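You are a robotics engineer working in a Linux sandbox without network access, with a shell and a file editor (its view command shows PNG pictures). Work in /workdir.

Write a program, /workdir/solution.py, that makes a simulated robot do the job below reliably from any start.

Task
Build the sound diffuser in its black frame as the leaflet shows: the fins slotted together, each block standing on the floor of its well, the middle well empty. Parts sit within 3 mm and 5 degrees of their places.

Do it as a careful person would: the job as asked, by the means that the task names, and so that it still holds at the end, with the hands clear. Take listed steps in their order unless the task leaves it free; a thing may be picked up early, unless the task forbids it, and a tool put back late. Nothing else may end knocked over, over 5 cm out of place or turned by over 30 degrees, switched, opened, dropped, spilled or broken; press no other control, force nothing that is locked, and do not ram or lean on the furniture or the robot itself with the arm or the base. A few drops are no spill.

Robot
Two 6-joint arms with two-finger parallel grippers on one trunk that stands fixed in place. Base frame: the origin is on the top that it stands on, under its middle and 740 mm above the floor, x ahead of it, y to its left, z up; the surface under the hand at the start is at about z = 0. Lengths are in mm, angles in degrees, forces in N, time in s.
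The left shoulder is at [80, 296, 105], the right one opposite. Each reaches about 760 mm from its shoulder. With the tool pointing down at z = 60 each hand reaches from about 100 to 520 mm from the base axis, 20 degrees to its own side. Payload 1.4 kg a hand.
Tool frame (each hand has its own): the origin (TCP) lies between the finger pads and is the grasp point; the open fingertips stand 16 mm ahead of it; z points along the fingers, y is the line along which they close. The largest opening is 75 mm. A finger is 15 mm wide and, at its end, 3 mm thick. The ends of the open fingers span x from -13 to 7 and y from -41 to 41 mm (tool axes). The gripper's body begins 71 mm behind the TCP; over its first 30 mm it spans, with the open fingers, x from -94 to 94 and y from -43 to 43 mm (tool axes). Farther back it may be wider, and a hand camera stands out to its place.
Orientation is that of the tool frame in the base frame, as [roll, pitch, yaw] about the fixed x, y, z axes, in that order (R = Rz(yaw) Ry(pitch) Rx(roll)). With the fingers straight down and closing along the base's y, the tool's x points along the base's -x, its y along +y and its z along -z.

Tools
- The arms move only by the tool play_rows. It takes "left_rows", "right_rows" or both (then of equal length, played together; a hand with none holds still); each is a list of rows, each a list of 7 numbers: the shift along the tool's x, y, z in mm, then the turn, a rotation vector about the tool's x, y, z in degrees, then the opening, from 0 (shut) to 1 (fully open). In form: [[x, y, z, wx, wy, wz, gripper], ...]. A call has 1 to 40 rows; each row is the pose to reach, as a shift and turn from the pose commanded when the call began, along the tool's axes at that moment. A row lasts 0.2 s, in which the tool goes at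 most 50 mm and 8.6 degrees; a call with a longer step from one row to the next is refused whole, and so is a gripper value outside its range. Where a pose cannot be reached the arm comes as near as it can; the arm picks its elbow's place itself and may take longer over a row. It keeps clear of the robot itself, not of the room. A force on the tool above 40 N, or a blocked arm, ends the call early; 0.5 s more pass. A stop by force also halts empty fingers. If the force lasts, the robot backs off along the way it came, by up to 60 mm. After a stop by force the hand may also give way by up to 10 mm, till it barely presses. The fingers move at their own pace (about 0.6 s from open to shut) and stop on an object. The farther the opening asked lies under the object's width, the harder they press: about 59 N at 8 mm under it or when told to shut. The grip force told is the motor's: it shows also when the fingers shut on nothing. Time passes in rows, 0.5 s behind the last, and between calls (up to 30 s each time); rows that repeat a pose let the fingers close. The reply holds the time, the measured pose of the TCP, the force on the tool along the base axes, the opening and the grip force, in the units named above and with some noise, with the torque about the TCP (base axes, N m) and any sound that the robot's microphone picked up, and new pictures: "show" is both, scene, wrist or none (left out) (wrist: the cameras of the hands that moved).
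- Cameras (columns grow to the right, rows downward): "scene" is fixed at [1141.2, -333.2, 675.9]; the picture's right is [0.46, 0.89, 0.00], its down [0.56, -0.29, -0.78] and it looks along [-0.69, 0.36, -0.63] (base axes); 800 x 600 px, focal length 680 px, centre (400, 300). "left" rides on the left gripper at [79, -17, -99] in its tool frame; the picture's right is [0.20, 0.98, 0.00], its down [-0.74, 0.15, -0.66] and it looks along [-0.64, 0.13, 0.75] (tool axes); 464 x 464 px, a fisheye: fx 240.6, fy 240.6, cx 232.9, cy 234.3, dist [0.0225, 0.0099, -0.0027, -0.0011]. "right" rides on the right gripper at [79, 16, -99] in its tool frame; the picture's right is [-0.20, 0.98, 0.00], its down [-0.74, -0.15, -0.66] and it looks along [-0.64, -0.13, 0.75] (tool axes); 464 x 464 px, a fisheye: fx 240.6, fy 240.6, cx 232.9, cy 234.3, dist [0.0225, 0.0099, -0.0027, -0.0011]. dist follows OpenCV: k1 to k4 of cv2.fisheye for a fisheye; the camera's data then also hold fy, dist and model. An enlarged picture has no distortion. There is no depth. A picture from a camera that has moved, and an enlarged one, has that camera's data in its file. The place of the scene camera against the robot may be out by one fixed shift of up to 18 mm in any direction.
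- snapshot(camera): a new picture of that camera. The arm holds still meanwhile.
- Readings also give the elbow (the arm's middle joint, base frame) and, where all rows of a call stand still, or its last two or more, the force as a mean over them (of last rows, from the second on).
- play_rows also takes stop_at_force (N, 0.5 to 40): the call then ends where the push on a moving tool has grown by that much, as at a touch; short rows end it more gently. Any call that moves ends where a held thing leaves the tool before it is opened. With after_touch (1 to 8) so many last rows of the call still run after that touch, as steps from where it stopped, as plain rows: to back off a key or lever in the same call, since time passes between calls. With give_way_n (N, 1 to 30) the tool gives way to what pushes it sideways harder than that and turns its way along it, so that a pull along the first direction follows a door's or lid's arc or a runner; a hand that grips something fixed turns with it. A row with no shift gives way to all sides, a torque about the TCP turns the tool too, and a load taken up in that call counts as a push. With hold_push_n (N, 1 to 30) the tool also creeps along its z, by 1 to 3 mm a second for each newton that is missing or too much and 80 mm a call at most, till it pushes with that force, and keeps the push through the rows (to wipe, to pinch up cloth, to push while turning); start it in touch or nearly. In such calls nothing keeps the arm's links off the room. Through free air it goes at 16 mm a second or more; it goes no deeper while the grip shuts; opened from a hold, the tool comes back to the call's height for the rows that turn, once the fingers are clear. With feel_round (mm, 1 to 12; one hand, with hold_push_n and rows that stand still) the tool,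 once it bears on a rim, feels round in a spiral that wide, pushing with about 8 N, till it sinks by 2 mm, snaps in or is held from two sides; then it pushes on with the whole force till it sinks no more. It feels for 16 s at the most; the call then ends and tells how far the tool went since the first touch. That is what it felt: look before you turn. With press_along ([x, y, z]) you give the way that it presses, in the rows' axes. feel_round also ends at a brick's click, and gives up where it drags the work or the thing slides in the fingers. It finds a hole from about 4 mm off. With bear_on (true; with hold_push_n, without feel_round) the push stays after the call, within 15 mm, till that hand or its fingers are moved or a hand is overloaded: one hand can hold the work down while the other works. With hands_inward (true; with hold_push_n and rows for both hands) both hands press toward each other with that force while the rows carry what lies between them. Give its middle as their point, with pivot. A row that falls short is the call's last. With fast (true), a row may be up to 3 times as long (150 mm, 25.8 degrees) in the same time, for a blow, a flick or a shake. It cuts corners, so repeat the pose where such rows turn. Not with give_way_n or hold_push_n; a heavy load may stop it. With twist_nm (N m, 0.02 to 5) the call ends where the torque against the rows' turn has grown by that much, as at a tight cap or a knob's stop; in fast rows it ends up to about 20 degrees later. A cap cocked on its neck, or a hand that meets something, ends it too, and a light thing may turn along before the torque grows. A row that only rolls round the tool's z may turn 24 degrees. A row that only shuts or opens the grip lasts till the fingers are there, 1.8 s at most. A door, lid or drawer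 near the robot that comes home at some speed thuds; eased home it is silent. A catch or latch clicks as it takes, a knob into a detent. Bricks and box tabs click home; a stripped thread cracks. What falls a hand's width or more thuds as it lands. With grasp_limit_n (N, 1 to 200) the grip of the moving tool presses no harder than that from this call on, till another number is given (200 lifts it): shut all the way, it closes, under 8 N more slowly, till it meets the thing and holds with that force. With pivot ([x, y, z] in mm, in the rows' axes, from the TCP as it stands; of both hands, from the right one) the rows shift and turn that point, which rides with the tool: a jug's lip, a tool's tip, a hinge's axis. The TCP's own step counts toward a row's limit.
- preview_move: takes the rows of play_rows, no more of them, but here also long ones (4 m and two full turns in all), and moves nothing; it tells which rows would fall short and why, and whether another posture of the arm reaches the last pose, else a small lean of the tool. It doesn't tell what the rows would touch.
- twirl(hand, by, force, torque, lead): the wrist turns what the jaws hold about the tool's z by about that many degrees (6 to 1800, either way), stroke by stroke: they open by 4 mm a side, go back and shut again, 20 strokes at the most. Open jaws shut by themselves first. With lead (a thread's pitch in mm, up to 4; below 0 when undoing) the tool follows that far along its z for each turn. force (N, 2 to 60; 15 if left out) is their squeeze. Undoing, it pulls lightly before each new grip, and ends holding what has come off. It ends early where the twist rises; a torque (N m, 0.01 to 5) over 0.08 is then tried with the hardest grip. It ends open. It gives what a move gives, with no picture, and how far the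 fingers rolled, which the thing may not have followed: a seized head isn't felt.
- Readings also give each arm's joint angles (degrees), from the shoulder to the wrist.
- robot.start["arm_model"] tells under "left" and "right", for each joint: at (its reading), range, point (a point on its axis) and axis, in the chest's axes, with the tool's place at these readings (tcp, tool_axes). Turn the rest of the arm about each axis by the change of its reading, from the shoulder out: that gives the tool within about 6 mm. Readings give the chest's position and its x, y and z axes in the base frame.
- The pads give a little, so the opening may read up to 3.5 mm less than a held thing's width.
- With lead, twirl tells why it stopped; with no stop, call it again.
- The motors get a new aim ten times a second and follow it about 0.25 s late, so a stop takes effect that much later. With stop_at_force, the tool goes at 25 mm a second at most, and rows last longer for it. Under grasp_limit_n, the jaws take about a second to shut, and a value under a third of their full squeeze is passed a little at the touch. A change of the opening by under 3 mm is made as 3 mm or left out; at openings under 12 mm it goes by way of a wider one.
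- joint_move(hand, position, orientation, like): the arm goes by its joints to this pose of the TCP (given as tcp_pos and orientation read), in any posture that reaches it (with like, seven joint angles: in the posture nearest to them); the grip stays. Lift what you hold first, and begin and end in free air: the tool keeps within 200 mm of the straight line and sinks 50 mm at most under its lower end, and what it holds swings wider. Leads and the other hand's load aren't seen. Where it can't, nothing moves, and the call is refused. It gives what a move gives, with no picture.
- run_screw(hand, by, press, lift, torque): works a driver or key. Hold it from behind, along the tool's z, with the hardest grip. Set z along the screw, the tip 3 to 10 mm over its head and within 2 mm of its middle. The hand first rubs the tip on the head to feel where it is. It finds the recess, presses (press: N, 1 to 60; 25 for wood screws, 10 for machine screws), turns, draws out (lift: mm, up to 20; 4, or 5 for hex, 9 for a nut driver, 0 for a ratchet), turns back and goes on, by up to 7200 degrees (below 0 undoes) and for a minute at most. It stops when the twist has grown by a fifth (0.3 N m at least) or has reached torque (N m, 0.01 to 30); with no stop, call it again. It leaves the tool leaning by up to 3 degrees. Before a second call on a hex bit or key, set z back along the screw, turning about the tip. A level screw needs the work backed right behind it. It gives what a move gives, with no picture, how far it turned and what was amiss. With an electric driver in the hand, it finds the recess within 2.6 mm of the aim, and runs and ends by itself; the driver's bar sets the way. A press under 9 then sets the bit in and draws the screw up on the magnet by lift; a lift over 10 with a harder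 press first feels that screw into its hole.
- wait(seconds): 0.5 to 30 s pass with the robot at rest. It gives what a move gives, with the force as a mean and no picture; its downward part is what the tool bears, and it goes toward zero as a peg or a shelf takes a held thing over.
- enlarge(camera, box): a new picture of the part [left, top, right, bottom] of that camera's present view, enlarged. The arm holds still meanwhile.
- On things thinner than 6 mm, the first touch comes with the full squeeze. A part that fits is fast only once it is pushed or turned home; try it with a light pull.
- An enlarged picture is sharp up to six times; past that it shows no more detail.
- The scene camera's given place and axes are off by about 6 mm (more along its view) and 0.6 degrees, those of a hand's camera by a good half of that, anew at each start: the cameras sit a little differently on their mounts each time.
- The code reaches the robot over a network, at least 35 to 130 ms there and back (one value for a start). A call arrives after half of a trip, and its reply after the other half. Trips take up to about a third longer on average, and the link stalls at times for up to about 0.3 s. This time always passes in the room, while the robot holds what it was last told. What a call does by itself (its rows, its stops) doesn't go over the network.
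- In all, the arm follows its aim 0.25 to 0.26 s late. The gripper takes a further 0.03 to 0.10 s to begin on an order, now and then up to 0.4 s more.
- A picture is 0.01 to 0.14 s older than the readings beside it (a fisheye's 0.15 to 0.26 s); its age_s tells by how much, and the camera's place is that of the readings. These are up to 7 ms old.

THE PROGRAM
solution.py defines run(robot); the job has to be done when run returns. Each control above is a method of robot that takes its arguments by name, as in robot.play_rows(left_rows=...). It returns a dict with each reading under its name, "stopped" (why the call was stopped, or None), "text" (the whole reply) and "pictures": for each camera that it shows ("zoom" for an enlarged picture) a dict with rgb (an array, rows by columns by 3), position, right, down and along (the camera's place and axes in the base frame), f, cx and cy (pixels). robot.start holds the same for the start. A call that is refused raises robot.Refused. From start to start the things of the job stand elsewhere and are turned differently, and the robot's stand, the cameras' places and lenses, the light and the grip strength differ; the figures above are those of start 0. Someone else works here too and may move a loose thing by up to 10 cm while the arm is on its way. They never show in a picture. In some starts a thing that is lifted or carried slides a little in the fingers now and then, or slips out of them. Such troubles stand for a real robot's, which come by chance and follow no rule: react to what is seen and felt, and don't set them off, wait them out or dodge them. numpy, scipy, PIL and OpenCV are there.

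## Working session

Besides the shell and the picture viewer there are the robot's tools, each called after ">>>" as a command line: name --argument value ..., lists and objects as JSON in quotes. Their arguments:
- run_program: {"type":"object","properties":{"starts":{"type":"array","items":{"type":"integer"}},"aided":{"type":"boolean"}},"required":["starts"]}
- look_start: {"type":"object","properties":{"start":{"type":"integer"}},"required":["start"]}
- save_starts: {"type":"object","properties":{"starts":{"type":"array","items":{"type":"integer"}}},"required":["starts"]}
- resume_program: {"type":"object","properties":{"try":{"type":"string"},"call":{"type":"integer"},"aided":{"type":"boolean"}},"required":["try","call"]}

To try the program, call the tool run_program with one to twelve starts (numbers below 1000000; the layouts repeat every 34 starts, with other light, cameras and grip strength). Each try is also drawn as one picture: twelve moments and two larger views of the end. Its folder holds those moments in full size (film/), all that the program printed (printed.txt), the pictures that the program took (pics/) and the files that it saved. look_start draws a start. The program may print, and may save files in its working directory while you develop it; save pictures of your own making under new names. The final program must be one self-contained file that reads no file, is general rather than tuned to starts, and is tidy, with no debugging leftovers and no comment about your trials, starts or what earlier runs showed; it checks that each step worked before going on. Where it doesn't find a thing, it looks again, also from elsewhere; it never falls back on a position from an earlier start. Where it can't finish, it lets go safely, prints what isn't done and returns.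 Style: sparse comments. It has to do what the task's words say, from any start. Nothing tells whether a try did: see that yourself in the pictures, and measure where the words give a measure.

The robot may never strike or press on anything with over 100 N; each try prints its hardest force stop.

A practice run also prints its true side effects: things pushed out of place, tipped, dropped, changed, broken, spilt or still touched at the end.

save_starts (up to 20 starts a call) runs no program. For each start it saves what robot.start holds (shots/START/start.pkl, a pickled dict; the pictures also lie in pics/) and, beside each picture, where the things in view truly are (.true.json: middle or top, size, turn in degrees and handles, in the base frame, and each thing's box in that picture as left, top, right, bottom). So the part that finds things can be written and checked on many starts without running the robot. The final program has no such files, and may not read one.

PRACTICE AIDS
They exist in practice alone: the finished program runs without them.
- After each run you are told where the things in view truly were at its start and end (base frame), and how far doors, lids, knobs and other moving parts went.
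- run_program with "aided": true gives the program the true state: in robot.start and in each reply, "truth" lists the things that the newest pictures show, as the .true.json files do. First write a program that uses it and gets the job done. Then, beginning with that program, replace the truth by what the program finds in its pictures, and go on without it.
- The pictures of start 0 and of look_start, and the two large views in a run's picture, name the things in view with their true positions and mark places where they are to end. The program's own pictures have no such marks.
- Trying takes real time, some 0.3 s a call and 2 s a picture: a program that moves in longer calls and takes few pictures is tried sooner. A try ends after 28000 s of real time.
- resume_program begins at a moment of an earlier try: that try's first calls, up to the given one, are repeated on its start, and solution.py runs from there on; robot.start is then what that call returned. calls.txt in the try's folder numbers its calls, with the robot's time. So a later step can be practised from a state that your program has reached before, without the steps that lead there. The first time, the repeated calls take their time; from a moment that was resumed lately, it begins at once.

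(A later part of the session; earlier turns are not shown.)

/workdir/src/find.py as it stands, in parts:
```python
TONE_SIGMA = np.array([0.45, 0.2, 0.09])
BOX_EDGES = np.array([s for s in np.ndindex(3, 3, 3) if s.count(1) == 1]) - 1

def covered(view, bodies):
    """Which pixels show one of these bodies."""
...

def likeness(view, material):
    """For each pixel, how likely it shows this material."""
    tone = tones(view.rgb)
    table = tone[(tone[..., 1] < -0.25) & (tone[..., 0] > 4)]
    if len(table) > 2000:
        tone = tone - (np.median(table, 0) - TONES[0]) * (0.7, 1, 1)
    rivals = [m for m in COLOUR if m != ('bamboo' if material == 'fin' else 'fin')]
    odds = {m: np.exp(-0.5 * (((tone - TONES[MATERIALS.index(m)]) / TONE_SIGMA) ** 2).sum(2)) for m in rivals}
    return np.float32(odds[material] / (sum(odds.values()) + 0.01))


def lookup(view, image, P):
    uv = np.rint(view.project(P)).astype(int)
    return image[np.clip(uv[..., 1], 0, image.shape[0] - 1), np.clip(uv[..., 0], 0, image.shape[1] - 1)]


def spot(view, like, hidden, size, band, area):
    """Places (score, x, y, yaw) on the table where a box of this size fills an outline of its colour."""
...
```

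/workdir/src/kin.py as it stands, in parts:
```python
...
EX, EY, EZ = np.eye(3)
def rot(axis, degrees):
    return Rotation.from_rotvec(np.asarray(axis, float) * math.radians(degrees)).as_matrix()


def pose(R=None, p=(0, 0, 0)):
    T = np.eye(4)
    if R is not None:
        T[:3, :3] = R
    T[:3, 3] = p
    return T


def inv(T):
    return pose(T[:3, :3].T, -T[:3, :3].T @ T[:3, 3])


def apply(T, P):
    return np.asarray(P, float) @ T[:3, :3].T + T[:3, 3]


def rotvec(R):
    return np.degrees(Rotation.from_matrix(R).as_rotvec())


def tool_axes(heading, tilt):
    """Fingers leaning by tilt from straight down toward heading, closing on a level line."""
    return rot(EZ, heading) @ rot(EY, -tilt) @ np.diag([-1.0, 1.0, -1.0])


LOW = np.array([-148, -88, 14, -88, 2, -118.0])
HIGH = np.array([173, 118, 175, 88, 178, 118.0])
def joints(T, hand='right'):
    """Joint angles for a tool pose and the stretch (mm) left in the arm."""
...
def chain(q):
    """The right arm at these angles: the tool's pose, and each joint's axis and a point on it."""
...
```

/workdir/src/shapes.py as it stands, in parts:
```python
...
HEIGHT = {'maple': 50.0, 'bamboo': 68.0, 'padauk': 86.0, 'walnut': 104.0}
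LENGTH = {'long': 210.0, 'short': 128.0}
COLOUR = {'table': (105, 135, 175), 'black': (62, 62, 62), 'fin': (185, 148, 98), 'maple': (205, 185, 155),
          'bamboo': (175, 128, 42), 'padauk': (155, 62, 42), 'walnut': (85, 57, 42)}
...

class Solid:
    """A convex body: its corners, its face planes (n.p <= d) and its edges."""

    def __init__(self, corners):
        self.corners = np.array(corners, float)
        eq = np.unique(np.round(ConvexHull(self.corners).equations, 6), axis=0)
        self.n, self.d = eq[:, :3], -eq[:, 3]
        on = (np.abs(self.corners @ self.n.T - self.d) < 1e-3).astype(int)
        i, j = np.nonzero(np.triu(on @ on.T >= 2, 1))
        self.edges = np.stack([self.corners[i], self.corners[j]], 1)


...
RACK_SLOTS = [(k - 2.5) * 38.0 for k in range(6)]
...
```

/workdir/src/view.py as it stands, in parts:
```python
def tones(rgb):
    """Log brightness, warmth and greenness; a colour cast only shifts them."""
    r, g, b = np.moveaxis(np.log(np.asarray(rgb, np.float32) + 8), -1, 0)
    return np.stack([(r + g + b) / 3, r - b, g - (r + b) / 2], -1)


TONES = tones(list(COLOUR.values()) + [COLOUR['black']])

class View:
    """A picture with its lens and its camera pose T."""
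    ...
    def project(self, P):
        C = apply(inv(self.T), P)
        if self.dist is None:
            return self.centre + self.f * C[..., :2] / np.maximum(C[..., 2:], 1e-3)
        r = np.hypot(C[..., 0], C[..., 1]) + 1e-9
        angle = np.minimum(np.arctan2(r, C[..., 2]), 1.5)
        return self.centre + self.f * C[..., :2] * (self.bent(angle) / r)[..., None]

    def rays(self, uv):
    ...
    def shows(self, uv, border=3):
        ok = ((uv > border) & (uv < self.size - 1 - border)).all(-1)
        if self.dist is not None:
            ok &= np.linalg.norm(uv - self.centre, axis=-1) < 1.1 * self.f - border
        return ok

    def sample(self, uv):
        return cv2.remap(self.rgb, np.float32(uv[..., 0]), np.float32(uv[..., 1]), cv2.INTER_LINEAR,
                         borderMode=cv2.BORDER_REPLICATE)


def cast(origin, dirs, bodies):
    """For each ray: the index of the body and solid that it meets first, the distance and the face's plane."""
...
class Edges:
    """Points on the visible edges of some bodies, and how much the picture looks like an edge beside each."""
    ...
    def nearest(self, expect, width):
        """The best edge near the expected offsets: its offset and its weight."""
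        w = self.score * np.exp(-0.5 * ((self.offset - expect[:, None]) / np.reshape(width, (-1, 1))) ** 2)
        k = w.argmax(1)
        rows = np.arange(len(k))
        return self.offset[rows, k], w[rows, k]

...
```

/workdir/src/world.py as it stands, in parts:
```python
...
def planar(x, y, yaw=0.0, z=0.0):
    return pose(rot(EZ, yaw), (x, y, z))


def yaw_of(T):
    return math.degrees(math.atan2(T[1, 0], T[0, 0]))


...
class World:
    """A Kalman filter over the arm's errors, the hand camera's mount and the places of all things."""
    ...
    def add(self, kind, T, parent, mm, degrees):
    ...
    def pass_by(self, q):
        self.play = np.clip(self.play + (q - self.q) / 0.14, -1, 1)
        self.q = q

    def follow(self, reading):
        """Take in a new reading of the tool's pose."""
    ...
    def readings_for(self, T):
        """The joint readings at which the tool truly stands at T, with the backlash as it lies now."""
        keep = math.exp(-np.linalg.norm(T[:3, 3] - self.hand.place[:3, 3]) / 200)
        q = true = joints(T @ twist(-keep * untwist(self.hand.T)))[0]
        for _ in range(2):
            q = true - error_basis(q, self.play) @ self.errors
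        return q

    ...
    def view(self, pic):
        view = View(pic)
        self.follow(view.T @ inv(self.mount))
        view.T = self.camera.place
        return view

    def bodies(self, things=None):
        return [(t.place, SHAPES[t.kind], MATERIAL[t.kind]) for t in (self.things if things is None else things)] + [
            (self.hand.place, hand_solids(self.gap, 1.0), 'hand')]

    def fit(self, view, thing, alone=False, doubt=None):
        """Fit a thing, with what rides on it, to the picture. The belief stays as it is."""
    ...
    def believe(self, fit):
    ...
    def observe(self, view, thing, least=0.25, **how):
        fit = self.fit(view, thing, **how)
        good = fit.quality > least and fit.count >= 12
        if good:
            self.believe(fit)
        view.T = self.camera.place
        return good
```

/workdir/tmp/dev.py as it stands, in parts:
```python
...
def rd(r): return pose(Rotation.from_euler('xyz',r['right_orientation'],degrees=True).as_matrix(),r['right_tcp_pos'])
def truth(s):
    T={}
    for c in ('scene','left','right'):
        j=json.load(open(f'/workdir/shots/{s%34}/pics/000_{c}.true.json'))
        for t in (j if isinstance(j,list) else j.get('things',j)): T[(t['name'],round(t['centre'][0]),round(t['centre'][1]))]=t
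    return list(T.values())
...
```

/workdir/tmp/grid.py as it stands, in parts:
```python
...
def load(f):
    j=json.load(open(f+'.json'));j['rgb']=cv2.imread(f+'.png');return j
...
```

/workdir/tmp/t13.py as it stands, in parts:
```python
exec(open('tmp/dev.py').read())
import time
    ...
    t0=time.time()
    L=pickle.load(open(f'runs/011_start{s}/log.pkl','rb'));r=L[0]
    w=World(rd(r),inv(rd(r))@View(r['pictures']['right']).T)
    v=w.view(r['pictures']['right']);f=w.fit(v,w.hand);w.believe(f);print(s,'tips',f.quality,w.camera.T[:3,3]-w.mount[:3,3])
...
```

View /workdir/tmp/b.jpg

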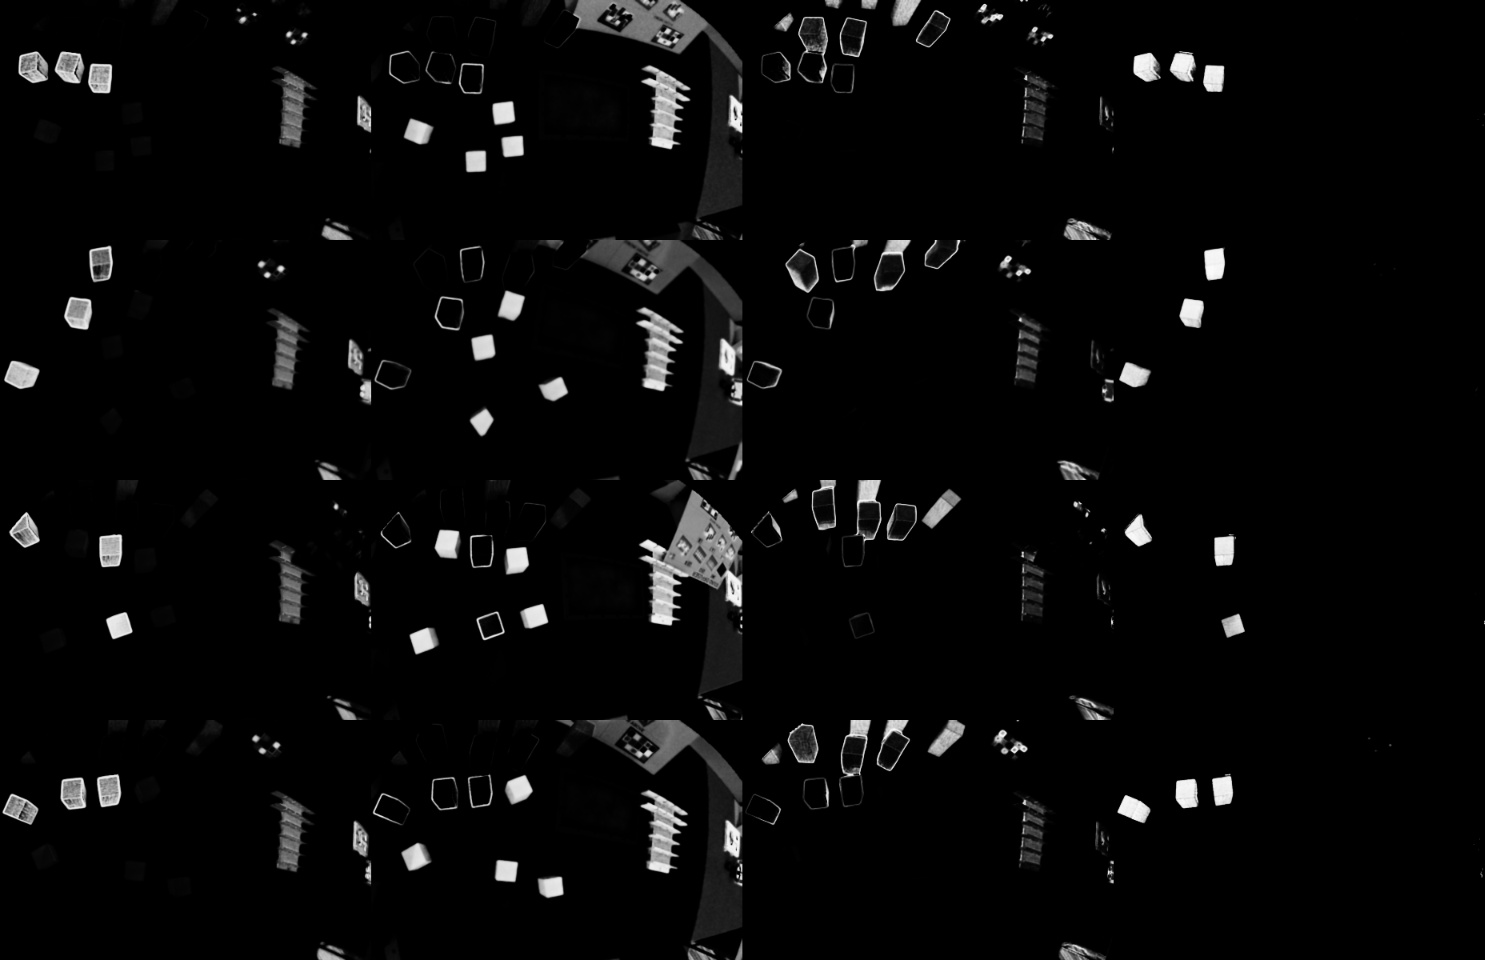

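```bash
cd /workdir; cat > tmp/t14.py <<'E'
exec(open('tmp/dev.py').read())
S={}
for s in (0,5,9,17,18,21):
    L=pickle.load(open(f'runs/011_start{s}/log.pkl','rb'));r=L[0]
    w=World(rd(r),inv(rd(r))@View(r['pictures']['right']).T)
    v=w.view(r['pictures']['right']);w.observe(v,w.hand)
    v=w.view(L[5]['pictures']['right']);w.observe(v,w.hand)
    c=spot(v,likeness(v,'black'),covered(v,w.bodies()),(225,143,36),9,(350,750,-350,200))
    fr=w.add('frame',planar(*c[0][1:]),None,(20,20,0),(0,0,5));w.observe(v,fr)
    G=[planar(*t['centre'][:2],t['yaw']) for t in truth(s) if 'frame' in t['name']][0]@inv(planar(*fr.T[:2,3],(yaw_of(fr.T)+90)%180-90))
    rack=w.add('rack',inv(G)@planar(760,-20),None,(8,8,0),(0,0,2))
    for k,y in enumerate(RACK_SLOTS): w.add('short' if k<4 else 'long',planar(0,y,0,5),rack,0,0)
    w.observe(v,rack)
    for k in (5,3,4,6,2):
        v=w.view(L[k]['pictures']['right']);w.observe(v,fr);w.observe(v,rack)
        for b in w.things[8:]: w.observe(v,b)
        if k in (5,3):
          for kind,h in HEIGHT.items():
            for sc,x,y,yaw in spot(v,likeness(v,kind),covered(v,w.bodies()),(36,36,h),3.5,(50,700,-380,300))[:9]:
                if any(math.dist((x,y),t.T[:2,3])<34 for t in w.things): continue
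                b=w.add(kind,planar(x,y,yaw),None,(5,5,0),(0,0,8))
                if not w.observe(v,b,.45): w.things.remove(b)
        uv=np.stack(np.meshgrid(np.arange(464),np.arange(464)),-1).reshape(-1,2);B=w.bodies()
        hit=cast(v.T[:3,3],v.rays(uv),B)[0][:,0].reshape(464,464);tone=tones(v.rgb)
        tab=np.median(tone[(tone[...,1]<-.25)&(tone[...,0]>4)],0);S.setdefault(('table',s),[]).append(tab[None])
        for m in COLOUR:
            mask=cv2.erode(np.uint8(np.isin(hit,[i for i,b in enumerate(B) if b[2]==m])&v.shows(uv.reshape(464,464,2))),np.ones((4,4)))>0
            if mask.any(): S.setdefault((m,s),[]).append(tone[mask]-tab*(1,1,1))
    print(s,len(w.things),w.errors,w.camera.T[:3,3]-w.mount[:3,3])
for m in COLOUR:
    print(m,TONES[MATERIALS.index(m)]-TONES[0])
    for s in (0,5,9,17,18,21):
        A=np.vstack(S[m,s]);print('   ',np.median(A,0),np.percentile(A,5,0),np.percentile(A,95,0))
print(TONES[0])
E
python tmp/t14.py
```

```text
0 22 [-0.58  1.06 -1.68  2.34  0.67 -1.45  0.03 -0.01  0.31  0.06  0.    0.12  0.03] [ 2.49  4.76 -5.69]
5 21 [-0.09  0.69 -2.33  0.87  1.12 -2.65  0.05  0.01 -0.02  0.11  0.    0.13  0.04] [-1.26  1.74  3.07]
9 22 [ 0.25 -0.1  -1.27  1.18 -0.76  0.45  0.08 -0.02  0.11  0.03 -0.    0.08  0.05] [-8.9  -2.32  9.36]
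17 21 [-0.63  0.88 -2.18  1.92  0.24 -2.81  0.03  0.04  0.18  0.07 -0.    0.16  0.04] [ 3.17  1.49 -1.04]
18 22 [-0.78  0.83 -2.08  1.6  -0.35 -3.08  0.09  0.02 -0.22  0.1  -0.    0.15  0.01] [ 2.73 -0.14 -0.42]
21 21 [ 0.51 -1.68  0.41 -1.57  0.96 -1.34 -0.12 -0.04 -0.1  -0.06 -0.    0.14  0.07] [ 0.23 -1.32  0.49]
table [0. 0. 0.]
    [ 4.93 -0.28 -0.  ] [ 4.66 -0.28 -0.01] [ 5.06 -0.27 -0.  ]
    [ 4.7  -0.31 -0.01] [ 4.52 -0.32 -0.01] [ 4.87 -0.3  -0.01]
    [ 4.93 -0.4  -0.02] [ 4.8  -0.41 -0.02] [ 5.   -0.4  -0.02]
    [ 5.02 -0.31  0.  ] [ 4.88 -0.31  0.  ] [ 5.1  -0.31  0.01]
    [ 4.82 -0.26 -0.  ] [ 4.63 -0.27 -0.  ] [ 4.91 -0.26 -0.  ]
    [ 4.79 -0.27  0.01] [ 4.63 -0.28  0.01] [ 4.96 -0.27  0.01]
black [-0.72  0.48  0.01]
    [-0.78  0.28 -0.01] [-1.43  0.24 -0.02] [-0.37  0.31  0.01]
    [-0.76  0.28 -0.01] [-1.36  0.24 -0.02] [-0.43  0.31  0.  ]
    [-0.69  0.26 -0.01] [-1.36  0.21 -0.02] [-0.38  0.29  0.  ]
    [-0.73  0.27 -0.01] [-1.29  0.22 -0.02] [-0.48  0.3   0.01]
    [-0.72  0.28 -0.  ] [-1.39  0.25 -0.02] [-0.32  0.32  0.01]
    [-0.75  0.28 -0.01] [-1.41  0.23 -0.03] [-0.35  0.32  0.01]
fin [0.03 1.08 0.09]
    [-0.21  0.85  0.07] [-0.61  0.7   0.05] [0.09 0.91 0.08]
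    [-0.28  0.86  0.07] [-0.56  0.71  0.05] [0.04 0.91 0.08]
    [-0.17  0.82  0.06] [-0.62  0.37  0.01] [0.37 0.89 0.08]
    [-0.27  0.85  0.07] [-0.63  0.72  0.05] [0.06 0.91 0.09]
    [-0.22  0.86  0.07] [-0.61  0.71  0.05] [0.12 0.92 0.09]
    [-0.26  0.84  0.07] [-0.84  0.21 -0.  ] [0.07 0.9  0.09]
maple [0.27 0.75 0.04]
    [0.25 0.55 0.04] [-0.36  0.51  0.03] [0.42 0.65 0.05]
    [0.25 0.54 0.04] [-0.36  0.47  0.02] [0.53 0.59 0.05]
    [0.24 0.54 0.04] [-0.21  0.5   0.02] [0.61 0.59 0.04]
    [0.25 0.54 0.04] [-0.32  0.49  0.03] [0.47 0.59 0.05]
    [0.26 0.55 0.04] [-0.32  0.47  0.02] [0.63 0.62 0.05]
    [0.22 0.54 0.04] [-0.54  0.2  -0.  ] [0.52 0.59 0.04]
bamboo [-0.29  1.78  0.36]
    [-0.27  1.4   0.26] [-0.89  1.16  0.15] [0.05 1.49 0.3 ]
    [-0.25  1.39  0.27] [-0.77  1.16  0.17] [-0.04  1.49  0.32]
    [-0.02  1.37  0.27] [-0.67  1.19  0.2 ] [0.08 1.43 0.3 ]
    [-0.19  1.39  0.27] [-0.81  1.18  0.14] [0.04 1.47 0.31]
    [-0.17  1.39  0.26] [-0.68  0.91  0.09] [0.33 1.48 0.31]
    [-0.21  1.38  0.26] [-0.86  0.16 -0.  ] [0.01 1.48 0.3 ]
padauk [-0.55  1.66 -0.25]
    [-0.56  1.36 -0.23] [-0.93  1.08 -0.25] [-0.22  1.5  -0.21]
    [-0.63  1.4  -0.23] [-0.97  1.13 -0.25] [-0.3   1.56 -0.21]
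    [-0.49  1.35 -0.23] [-1.02  1.12 -0.25] [-0.27  1.52 -0.22]
    [-0.55  1.36 -0.23] [-1.08  1.16 -0.25] [-0.32  1.53 -0.21]
    [-0.55  1.4  -0.23] [-0.99  0.92 -0.25] [-0.2   1.54 -0.21]
    [-0.51  1.36 -0.22] [-0.92  0.42 -0.25] [-0.23  1.56 -0.13]
walnut [-0.76  1.1  -0.04]
    [-0.73  0.81 -0.03] [-1.24  0.67 -0.06] [-0.48  0.89 -0.01]
    [-0.8   0.79 -0.03] [-1.18  0.06 -0.06] [-0.53  0.87 -0.01]
    [-0.64  0.81 -0.03] [-1.05  0.02 -0.06] [-0.31  0.89 -0.01]
    [-0.79  0.77 -0.03] [-1.24 -0.01 -0.07] [-0.26  0.86 -0.  ]
    [-0.73  0.83 -0.03] [-1.36  0.43 -0.07] [-0.42  0.93 -0.01]
    [-0.74  0.82 -0.03] [-1.17  0.59 -0.07] [-0.36  0.93 -0.01]
[ 4.97 -0.48 -0.01]
```

```bash
cd /workdir; python - <<'E'
s=open('src/shapes.py').read()
a=s.index("COLOUR =");b=s.index("class Solid")
s=s[:a]+"""TONE = {'table': (0, 0, 0), 'black': (-0.75, 0.27, -0.01), 'fin': (-0.23, 0.84, 0.07), 'maple': (0.2, 0.53, 0.04),
        'bamboo': (-0.25, 1.37, 0.26), 'padauk': (-0.55, 1.35, -0.23), 'walnut': (-0.78, 0.8, -0.03),
        'paper': (0.45, 0.3, 0.0)}
MATERIALS = list(TONE) + ['hand']


"""+s[b:]
open('src/shapes.py','w').write(s)
s=open('src/view.py').read()
s=s.replace("TONES = tones(list(COLOUR.values()) + [COLOUR['black']])","TONES = np.array(list(TONE.values()) + [TONE['black']])")
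open('src/view.py','w').write(s)
s=open('src/find.py').read()
a=s.index("def likeness");b=s.index("def lookup")
s=s[:a]+'''def likeness(view):
    """For each material, how likely each pixel shows it. Tones count from the table's, the bluest thing in sight."""
    tone = tones(view.rgb)
    lit = tone[tone[..., 0] > 3.8]
    tone = tone - np.median(lit[lit[:, 1] < np.percentile(lit[:, 1], 8) + 0.08], 0)
    odds = {m: np.exp(-0.5 * (((tone - t) / (0.38, 0.07 + 0.07 * t[1], 0.035 + 0.12 * abs(t[2]))) ** 2).sum(2))
            for m, t in TONE.items()}
    total = sum(odds.values()) + 0.01
    return {m: np.float32(odd / total) for m, odd in odds.items()}


'''+s[b:]
s=s.replace("TONE_SIGMA = np.array([0.45, 0.2, 0.09])\n","")
open('src/find.py','w').write(s)
s=open('src/kin.py').read()
s=s.replace("return Rotation.from_rotvec(np.asarray(axis, float) * math.radians(degrees)).as_matrix()","return cv2.Rodrigues(np.asarray(axis, float) * math.radians(degrees))[0]")
open('src/kin.py','w').write(s)
E
cat > tmp/t15.py <<'E'
exec(open('tmp/dev.py').read())
out=[];W={}
for s in (0,5,9,17,18,21):
    L=pickle.load(open(f'runs/011_start{s}/log.pkl','rb'));r=L[0]
    w=World(rd(r),inv(rd(r))@View(r['pictures']['right']).T)
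    v=w.view(r['pictures']['right']);w.observe(v,w.hand)
    v=w.view(L[5]['pictures']['right']);w.observe(v,w.hand)
    c=spot(v,likeness(v)['black'],covered(v,w.bodies()),(225,143,36),9,(350,750,-350,200))
    fr=w.add('frame',planar(*c[0][1:]),None,(20,20,0),(0,0,5));w.observe(v,fr)
    G=[planar(*t['centre'][:2],t['yaw']) for t in truth(s) if 'frame' in t['name']][0]@inv(planar(*fr.T[:2,3],(yaw_of(fr.T)+90)%180-90))
    c=spot(v,likeness(v)['fin'],covered(v,w.bodies()),(110,215,30),9,(600,900,-300,200));print(s,c[:2],(inv(G)@planar(760,-20))[:2,3])
    rack=w.add('rack',planar(*c[0][1:3],(c[0][3]+90)%180-90),None,(10,10,0),(0,0,5))
    for k,y in enumerate(RACK_SLOTS): w.add('short',planar(0,y,0,5),rack,0,0)
    f=w.fit(v,rack);w.believe(f);print('  rack',f.quality,f.count,rack.T[:2,3],yaw_of(rack.T),yaw_of(inv(G)))
    for k in (5,3,4,6,2,1):
        v=w.view(L[k]['pictures']['right']);w.observe(v,fr);w.observe(v,rack)
        lk=likeness(v)
        for b in w.things[8:]: w.observe(v,b)
        if k in (5,3):
          for kind,h in HEIGHT.items():
            res=[]
            for sc,x,y,yaw in spot(v,lk[kind],covered(v,w.bodies([])),(36,36,h),3.5,(50,700,-380,300))[:9]:
                if any(math.dist((x,y),t.T[:2,3])<34 for t in w.things): continue
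                b=w.add(kind,planar(x,y,yaw),None,(5,5,0),(0,0,8));f=w.fit(v,b);res.append(f'{sc:.2f}/{f.quality:.2f}/{f.count}')
                if f.quality>.4 and f.count>20: w.believe(f)
                else: w.things.remove(b)
            print('  ',k,kind,res)
        if k==3:
            G=[planar(*t['centre'][:2],t['yaw']) for t in truth(s) if 'frame' in t['name']][0]@inv(planar(*fr.T[:2,3],(yaw_of(fr.T)+90)%180-90))
            X,Y=np.meshgrid(np.arange(0,1000,2),np.arange(500,-500,-2));im=np.uint8(v.sample(v.project(apply(inv(G),np.stack([X,Y,0*X],-1))))[:,:,::-1]).copy()
            for t in range(0,500,50): im[t]=im[t]//2;im[:,t]=im[:,t]//2
            out.append(im)
    print(len(w.things))
cv2.imwrite('tmp/a.jpg',np.vstack([np.hstack(out[:3]),np.hstack(out[3:])]))
E
python tmp/t15.py
```

```text
0 [(np.float64(0.8035289446512858), np.float64(762.0), np.float64(-30.0), np.float64(171.0)), (np.float64(0.5272912581761678), np.float64(816.0), np.float64(-84.0), np.float64(94.5))] [763.12 -33.53]
  rack 0.3670831436417841 192 [759.63 -32.71] -1.5354559631638365 -1.7332288774179432
   5 maple ['0.95/0.74/29', '0.94/0.76/29', '0.94/0.72/29', '0.94/0.79/31']
   5 bamboo ['0.99/0.69/38', '0.97/0.62/45', '0.93/0.67/41']
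   5 padauk ['0.98/0.69/47', '0.97/0.72/45', '0.79/0.65/41']
   5 walnut ['0.80/0.72/28', '0.62/0.00/0', '0.61/0.00/0', '0.61/0.00/0', '0.61/0.00/0', '0.60/0.75/9', '0.58/0.00/0', '0.57/0.00/0']
   3 maple ['0.49/0.26/27', '0.46/0.30/19', '0.39/0.30/27', '0.39/0.25/22', '0.37/0.26/28']
   3 bamboo []
   3 padauk []
   3 walnut ['0.96/0.76/36', '0.96/0.71/46', '0.92/0.66/45']
22
5 [(np.float64(0.7908610502878824), np.float64(762.0), np.float64(-30.0), np.float64(171.0)), (np.float64(0.5294835964838663), np.float64(816.0), np.float64(-84.0), np.float64(94.5))] [766.24 -33.98]
  rack 0.38105477883826033 210 [763.26 -30.42] -1.9475555743210682 -1.467094157990687
   5 maple ['0.94/0.62/31', '0.93/0.72/30', '0.84/0.65/35', '0.65/0.74/20', '0.35/0.42/24']
   5 bamboo ['0.99/0.67/42', '0.90/0.66/42', '0.90/0.63/43']
   5 padauk ['0.98/0.53/47', '0.85/0.63/34', '0.70/0.56/37', '0.46/0.00/0', '0.46/0.00/0']
   5 walnut ['0.58/0.55/15', '0.58/0.00/0', '0.50/0.00/0', '0.49/0.00/0', '0.48/0.00/0', '0.48/0.00/0', '0.48/0.00/0', '0.47/0.00/0', '0.47/0.65/10']
   3 maple ['0.48/0.21/23', '0.43/0.17/24', '0.40/0.16/24']
   3 bamboo []
   3 padauk ['0.38/0.18/25']
   3 walnut ['0.94/0.56/46', '0.90/0.67/50', '0.87/0.57/46', '0.82/0.59/46']
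22
9 [(np.float64(0.6190427939097086), np.float64(753.0), np.float64(-12.0), np.float64(175.5)), (np.float64(0.4403805335362752), np.float64(699.0), np.float64(-48.0), np.float64(81.0))] [756.24 -15.35]
  rack 0.3687100759086017 213 [754.9  -13.41] 0.3132905252902371 0.06693608759385894
   5 maple ['0.93/0.83/31', '0.93/0.71/37', '0.93/0.84/33', '0.84/0.67/40']
   5 bamboo ['0.99/0.89/26', '0.98/0.71/35', '0.53/0.79/16']
   5 padauk ['0.97/0.72/50', '0.93/0.69/38', '0.86/0.63/36']
   5 walnut ['0.97/0.84/45', '0.78/0.43/21', '0.65/0.00/0', '0.64/0.00/0', '0.61/0.00/0', '0.60/0.00/0']
   3 maple []
   3 bamboo ['0.97/0.71/38']
   3 padauk []
   3 walnut ['0.97/0.78/39', '0.93/0.70/49']
22
17 [(np.float64(0.8254580497741699), np.float64(762.0), np.float64(-39.0), np.float64(171.0)), (np.float64(0.4926774501800537), np.float64(708.0), np.float64(15.0), np.float64(94.5))] [766.51 -37.82]
  rack 0.4084007053703899 190 [763.23 -36.61] -1.9417801113715616 -1.9032894397802664
   5 maple ['0.94/0.70/29', '0.93/0.74/38', '0.92/0.70/34', '0.92/0.74/38']
   5 bamboo ['0.99/0.70/35', '0.97/0.71/43', '0.96/0.76/33', '0.42/0.00/0']
   5 padauk ['0.99/0.65/41', '0.98/0.67/39', '0.62/0.69/27']
   5 walnut ['0.89/0.70/42', '0.83/0.33/13', '0.67/0.00/0', '0.67/0.00/0', '0.67/0.00/0', '0.66/0.00/0', '0.65/0.00/0', '0.63/0.00/0']
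   3 maple ['0.50/0.22/22', '0.35/0.12/19']
   3 bamboo []
   3 padauk []
   3 walnut ['0.95/0.69/35', '0.93/0.68/48', '0.93/0.62/44']
22
18 [(np.float64(0.7935200532277426), np.float64(762.0), np.float64(-48.0), np.float64(171.0)), (np.float64(0.5180750687917074), np.float64(816.0), np.float64(-93.0), np.float64(94.5))] [769.98 -44.63]
  rack 0.40709784855059367 193 [765.71 -45.61] -3.5463871904803854 -3.05475585741884
   5 maple ['0.95/0.92/24', '0.93/0.73/35', '0.90/0.81/31', '0.89/0.68/40', '0.39/0.00/0']
   5 bamboo ['0.99/0.76/35', '0.98/0.70/45', '0.96/0.70/39']
   5 padauk ['0.99/0.75/39', '0.98/0.61/46', '0.60/0.76/18', '0.41/0.25/19', '0.37/0.35/18']
   5 walnut ['0.78/0.61/37', '0.72/0.47/25', '0.59/0.00/0', '0.59/0.00/0', '0.59/0.00/0', '0.58/0.00/0', '0.56/0.00/0', '0.56/0.00/0']
   3 maple ['0.47/0.38/23', '0.42/0.21/27', '0.41/0.16/27', '0.39/0.28/27']
   3 bamboo []
   3 padauk ['0.99/0.71/37']
   3 walnut ['0.97/0.73/40', '0.94/0.71/50']
22
21 [(np.float64(0.7876823743184408), np.float64(762.0), np.float64(-12.0), np.float64(171.0)), (np.float64(0.44723161061604816), np.float64(771.0), np.float64(69.0), np.float64(0.0))] [763.88 -13.99]
  rack 0.3700856182535596 182 [760.12 -12.95] 1.3140249071776726 0.6543965805494161
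   5 maple ['0.95/0.69/35', '0.95/0.76/30', '0.91/0.73/36', '0.85/0.77/29']
   5 bamboo ['0.99/0.76/35', '0.97/0.69/43', '0.86/0.62/34']
   5 padauk ['0.90/0.65/39', '0.79/0.65/36', '0.77/0.71/19', '0.69/0.42/15', '0.64/0.00/0', '0.62/0.00/0', '0.62/0.00/0', '0.57/0.00/0', '0.56/0.29/12']
   5 walnut ['0.94/0.73/55', '0.41/0.19/43', '0.36/0.04/23', '0.31/0.15/20', '0.26/0.08/31']
   3 maple ['0.42/0.15/19', '0.39/0.21/22', '0.38/0.36/25', '0.37/0.09/19']
   3 bamboo []
   3 padauk ['0.98/0.71/35']
   3 walnut ['0.92/0.57/46', '0.91/0.66/46', '0.90/0.67/47']
22
```

View /workdir/tmp/a.jpg

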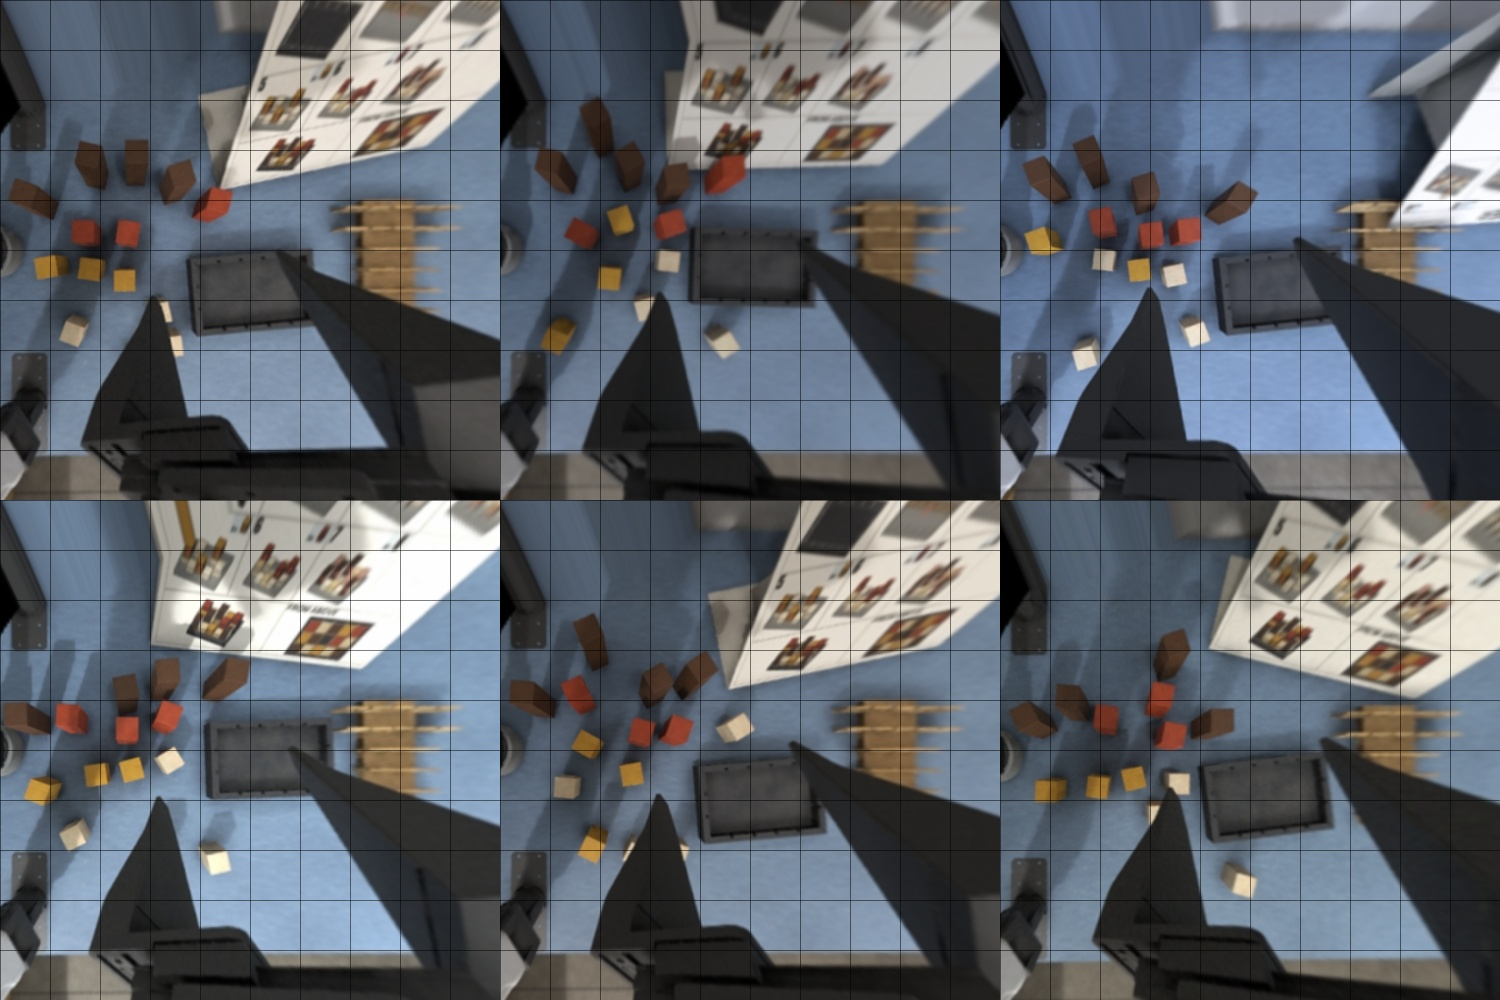

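```bash
cd /workdir
cat > src/arm.py <<'E'
MIRROR = np.diag([1.0, -1, 1, 1])
OPEN = 75.0


class Trouble(Exception):
    """A step did not work."""


def read_pose(reply, hand='right'):
    return pose(Rotation.from_euler('xyz', reply[hand + '_orientation'], degrees=True).as_matrix(), reply[hand + '_tcp_pos'])


def moved(T, d):
    return pose(None, d) @ T


def turned(T, axis, degrees, point):
    return pose(None, point) @ pose(rot(axis, degrees)) @ pose(None, -np.asarray(point)) @ T


def apart(A, B):
    return np.linalg.norm(A[:3, 3] - B[:3, 3]), np.linalg.norm(rotvec(A[:3, :3].T @ B[:3, :3]))


def between(A, B, mm=8.0, degrees=4.0):
    """Poses on the straight way from A to B, without A."""
    w = rotvec(B[:3, :3] @ A[:3, :3].T)
    n = math.ceil(max(*np.array(apart(A, B)) / (mm, degrees), 0.1))
    return [pose(rot(w, k / n) @ A[:3, :3], A[:3, 3] + (B[:3, 3] - A[:3, 3]) * k / n) for k in range(1, n + 1)]


def sweep(a, b, mm=28.0, degrees=5.5):
    """Postures on the way by the joints from a to b, without a."""
    n = 1
    while True:
        way = [a + (b - a) * k / n for k in range(n + 1)]
        poses = [chain(q)[0] for q in way]
        worst = np.max([np.array(apart(A, B)) / (mm, degrees) for A, B in zip(poses, poses[1:])])
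        if worst <= 1:
            return way[1:]
        n = max(n + 1, int(n * worst))


def rows_for(start, poses, opening):
    steps = [inv(start) @ T for T in poses]
    return [[float(v) for v in (*S[:3, 3], *rotvec(S[:3, :3]), opening / OPEN)] for S in steps]


def within_reach(T):
    """The pose nearest to T, leaning outward and drawn in as far as the arm needs."""
    for _ in range(60):
        q, stretch = joints(T)
        out = rot(EZ, q[0]) @ EX
        if stretch < 6:
            T = moved(T, -6 * out)
        elif q[3] > 82:
            T = turned(T, np.cross(out, EZ), 2, T[:3, 3])
        else:
            break
    return T


def park_left(robot):
    """Raise the idle left hand above everything on the table."""
    start = read_pose(robot.start, 'left')
    x, y, z = start[:3, 3]
    way = [joints(MIRROR @ start @ MIRROR)[0]]
    for p, tilt in (((min(x, 300), -y, z + 25), 10), ((300, -300, 320), 40), ((360, -320, 400), 55)):
        way += sweep(way[-1], joints(within_reach(pose(tool_axes(0, tilt), p)))[0])
    robot.play_rows(left_rows=rows_for(start, [MIRROR @ chain(q)[0] @ MIRROR for q in way[1:]], OPEN))


class Arm:
    """The right arm. Friction makes each joint trail its aim, so the aim leads by what was last found."""

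    def __init__(self, robot, world):
        self.robot, self.world, self.reply = robot, world, robot.start
        self.aim, self.opening = world.q.copy(), OPEN
        self.lead = np.array([[-0.28, -0.95, -0.8, -0.5, -0.45, -0.4], [0.28, 0.95, 0.55, 0.75, 0.45, 0.4]])
        self.side = np.zeros(6)

    @property
    def place(self):
        return self.world.hand.place

    def take(self, reply):
        self.reply = reply
        self.world.follow(read_pose(reply))
        self.world.gap = reply['right_finger_gap']

    def anchor(self):
        """Give the arm an absolute aim where it stands, in free air."""
        T = self.world.reading
        angles = Rotation.from_matrix(T[:3, :3]).as_euler('xyz', degrees=True)
        self.aim, self.side = self.world.q.copy(), np.zeros(6)
        self.take(self.robot.joint_move(hand='right', position=T[:3, 3].tolist(), orientation=angles.tolist()))

    def play(self, aims, **how):
        way = [self.aim]
        for q in aims:
            way += sweep(way[-1], q, 47, 8.2)
        while len(way) > 1:
            part, way = way[1:41], way[40:]
            rows = rows_for(chain(self.aim)[0], [chain(q)[0] for q in part], self.opening)
            reply = self.robot.play_rows(right_rows=rows, **how)
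            self.take(reply)
            if reply['stopped']:
                self.aim = min([self.aim] + part, key=lambda q: np.abs(q - self.world.q).sum())
                return False
            self.aim = part[-1]
        return True

    def run(self, way, learn=0.5, **how):
        """Bring the readings through these postures."""
        aims, last, side = [], self.world.q, self.side
        slack = self.aim - last
        for q in way:
            going = np.abs(q - last) > 0.04
            side = np.where(going, np.sign(q - last), side)
            slack = np.where(going, self.lead[np.int32(side > 0), range(6)], slack)
            last = np.where(going, q, last)
            aims.append(last + slack)
        travelled = np.abs(np.diff([self.world.q] + way, axis=0)).sum(0) > 0.04
        for q in way[:-1]:
            self.world.pass_by(q)
        self.side = side
        done = self.play(aims, **how)
        if done and learn:
            k = np.int32(side > 0), np.arange(6)
            self.lead[k] += learn * np.clip(way[-1] - self.world.q, -0.5, 0.5) * travelled
            self.lead = np.array([np.clip(self.lead[0], -1.7, 0), np.clip(self.lead[1], 0, 1.7)])
        return done

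    def posture(self, T):
        q = self.world.readings_for(T)
        if joints(T)[1] < 0 or (q < LOW).any() or (q > HIGH).any():
            raise Trouble('a pose is out of reach')
        return q

    def line(self, *poses, mm=12.0, **how):
        way, last = [], self.place
        for T in poses:
            way, last = way + between(last, T, mm), T
        return self.run([self.posture(T) for T in way], **how)

    def settle(self, T, point=(0, 0, 0), mm=(0.5, 1.2), tries=5):
        """Creep up on a pose till this point of the tool is that near, sideways and in height."""
        for _ in range(tries):
            miss = apply(self.place, point) - apply(T, point)
            if math.hypot(*miss[:2]) < mm[0] and abs(miss[2]) < mm[1] and apart(self.place, T)[1] < 0.6:
                return True
            self.run([self.posture(T)])
        return False

    def grip(self, opening):
        self.opening = opening
        self.play([self.aim])
        return self.world.gap

    def look(self):
        reply = self.robot.snapshot(camera='right')
        return self.world.view(reply['pictures']['right'])
E
cat > tmp/devrun.py <<'E'

import pickle,time,traceback
np.set_printoptions(precision=2,suppress=True,linewidth=200)
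_log=open('log.txt','w',buffering=1)
def log(*a): print(*a,file=_log)
def draw(view,bodies,name,sc=2):
    e=Edges(view,bodies,range(len(bodies)-1),3,4)
    im=(255*(view.rgb[:,:,::-1]/255.)**.75).astype(np.uint8);im=cv2.resize(im,None,fx=sc,fy=sc,interpolation=cv2.INTER_CUBIC)
    if len(e.P):
        for u,k in zip(e.uv,e.nearest(np.zeros(len(e.P)),1.2)[1]): cv2.circle(im,tuple(np.int32(((u+.5)*sc-.5)*16)),16,(0,255,0) if k>.25 else (0,0,255),-1,cv2.LINE_AA,4)
    cv2.imwrite(name+'.jpg',im)
E
cat > tmp/exp3.py <<'E'
def go(arm,T):
    arm.run(sweep(arm.world.q,arm.posture(T)))
def run(robot):
    r=robot.start
    w=World(read_pose(r),inv(read_pose(r))@View(r['pictures']['right']).T);arm=Arm(robot,w)
    w.observe(w.view(r['pictures']['right']),w.hand)
    park_left(robot);arm.anchor();log(arm.reply['text'])
    go(arm,pose(tool_axes(-65,-20)@rot(EX,-28),(330,-190,270)))
    v=arm.look();w.observe(v,w.hand);lk=likeness(v)
    c=spot(v,lk['black'],covered(v,w.bodies()),(225,143,36),9,(350,750,-350,200))
    fr=w.add('frame',planar(*c[0][1:3],(c[0][3]+90)%180-90),None,(20,20,0),(0,0,5));w.observe(v,fr)
    c=spot(v,lk['fin'],covered(v,w.bodies()),(110,215,30),9,(600,900,-300,200))
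    rack=w.add('rack',planar(*c[0][1:3],(c[0][3]+90)%180-90),None,(10,10,0),(0,0,5))
    for k,y in enumerate(RACK_SLOTS): w.add('short' if k<4 else 'long',planar(0,y,0,5),rack,(1,.3,0),0)
    w.observe(v,rack)
    for T in (pose(tool_axes(-60,-15)@rot(EX,-42),(520,-90,250)),pose(tool_axes(15,25),(480,-150,150)),pose(tool_axes(15,45),(560,-230,110))):
        go(arm,T);v=arm.look()
        for t in (fr,rack):
            f=w.fit(v,t);log(t.kind,f.quality,f.count,f.sigmas,apply(f.D,t.place[:3,3])-t.place[:3,3],rotvec(f.D[:3,:3]));w.believe(f)
        log(w.errors)
    # positioning accuracy
    rng=np.random.default_rng(0)
    for i in range(10):
        T=pose(tool_axes(rng.uniform(-10,10),rng.uniform(15,30)),np.array([520,-260,110])+rng.uniform(-30,30,3));p=T[:3,:3].T@[0,0,-60]
        arm.line(T);E=[apply(arm.place,p)-apply(T,p)]
        for k in range(4):
            arm.run([arm.posture(T)]);E.append(apply(arm.place,p)-apply(T,p))
        T=moved(T,(0,0,-12));arm.line(T,mm=3);E.append(apply(arm.place,p)-apply(T,p))
        log(np.round(np.array(E),1).tolist(),arm.lead.ravel())
    # camera clearance
    for z in (70,60,55,50,46,42,38,34,30,26,22):
        T=pose(tool_axes(5,58),(690,-280,z));ok=arm.line(T,learn=0 if z<55 else .5)
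        log(z,arm.place[:3,3],rotvec(arm.place[:3,:3]@T[:3,:3].T),'cam',w.camera.place[:3,3],(arm.place@w.mount)[2,3],arm.reply['right_ft_force'],arm.reply['right_ft_torque'],ok)
    arm.line(moved(T,(0,0,60)))
E
cat > build.sh <<'E'
#!/bin/bash
cd /workdir; cat src/kin.py <(echo;echo) src/shapes.py <(echo;echo) src/view.py <(echo;echo) src/world.py <(echo;echo) src/find.py <(echo;echo) src/arm.py "$@" > solution.py; python -m py_compile solution.py
E
chmod +x build.sh; ./build.sh tmp/devrun.py tmp/exp3.py
```

```text
(no output)
```

>>> run_program --starts '[17]'

```text
start 17: the program ran to its end; ended at 91 s after 82 calls; force stops 0; side effects: none; picture: runs/013_start17/film.png
truly, at the start (base frame, mm): diffuser frame middle [521.0, -17.0, 18.0], turned 2.0 degrees; long fin middle [760.0, 37.0, 22.0], turned 0.0 degrees; long fin middle [760.0, 75.0, 22.0], turned 0.0 degrees; short fin middle [760.0, -115.0, 22.0], turned 0.0 degrees; short fin middle [760.0, -77.0, 22.0], turned 0.0 degrees; short fin middle [760.0, -39.0, 22.0], turned 0.0 degrees; short fin middle [760.0, -1.0, 22.0], turned 0.0 degrees; maple diffuser block middle [416.0, -201.0, 25.0], turned 13.0 degrees; maple diffuser block middle [324.0, -176.0, 25.0], turned -3.0 degrees; maple diffuser block middle [158.0, -156.0, 25.0], turned 27.0 degrees; maple diffuser block middle [332.0, -20.0, 25.0], turned 32.0 degrees; bamboo diffuser block middle [262.0, -36.0, 34.0], turned 15.0 degrees; bamboo diffuser block middle [201.0, -45.0, 34.0], turned 8.0 degrees; bamboo diffuser block middle [103.0, -73.0, 34.0], turned -20.0 degrees; padauk diffuser block middle [322.0, 54.0, 43.0], turned -20.0 degrees; padauk diffuser block middle [254.0, 31.0, 43.0], turned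 -1.0 degrees
truly, at the end (base frame, mm): diffuser frame middle [521.0, -17.0, 18.0], turned 2.0 degrees; long fin middle [760.0, 37.0, 22.0], turned 0.0 degrees; long fin middle [760.0, 75.0, 22.0], turned 0.0 degrees; short fin middle [760.0, -115.0, 22.0], turned 0.0 degrees; short fin middle [760.0, -77.0, 22.0], turned 0.0 degrees; short fin middle [760.0, -39.0, 22.0], turned 0.0 degrees; short fin middle [760.0, -1.0, 22.0], turned 0.0 degrees; maple diffuser block middle [416.0, -201.0, 25.0], turned 13.0 degrees; maple diffuser block middle [324.0, -176.0, 25.0], turned -3.0 degrees; maple diffuser block middle [158.0, -156.0, 25.0], turned 27.0 degrees; maple diffuser block middle [332.0, -20.0, 25.0], turned 32.0 degrees; bamboo diffuser block middle [262.0, -36.0, 34.0], turned 15.0 degrees; bamboo diffuser block middle [201.0, -45.0, 34.0], turned 8.0 degrees; bamboo diffuser block middle [103.0, -73.0, 34.0], turned -20.0 degrees; padauk diffuser block middle [322.0, 54.0, 43.0], turned -20.0 degrees; padauk diffuser block middle [254.0, 31.0, 43.0], turned -1.0 degrees
```

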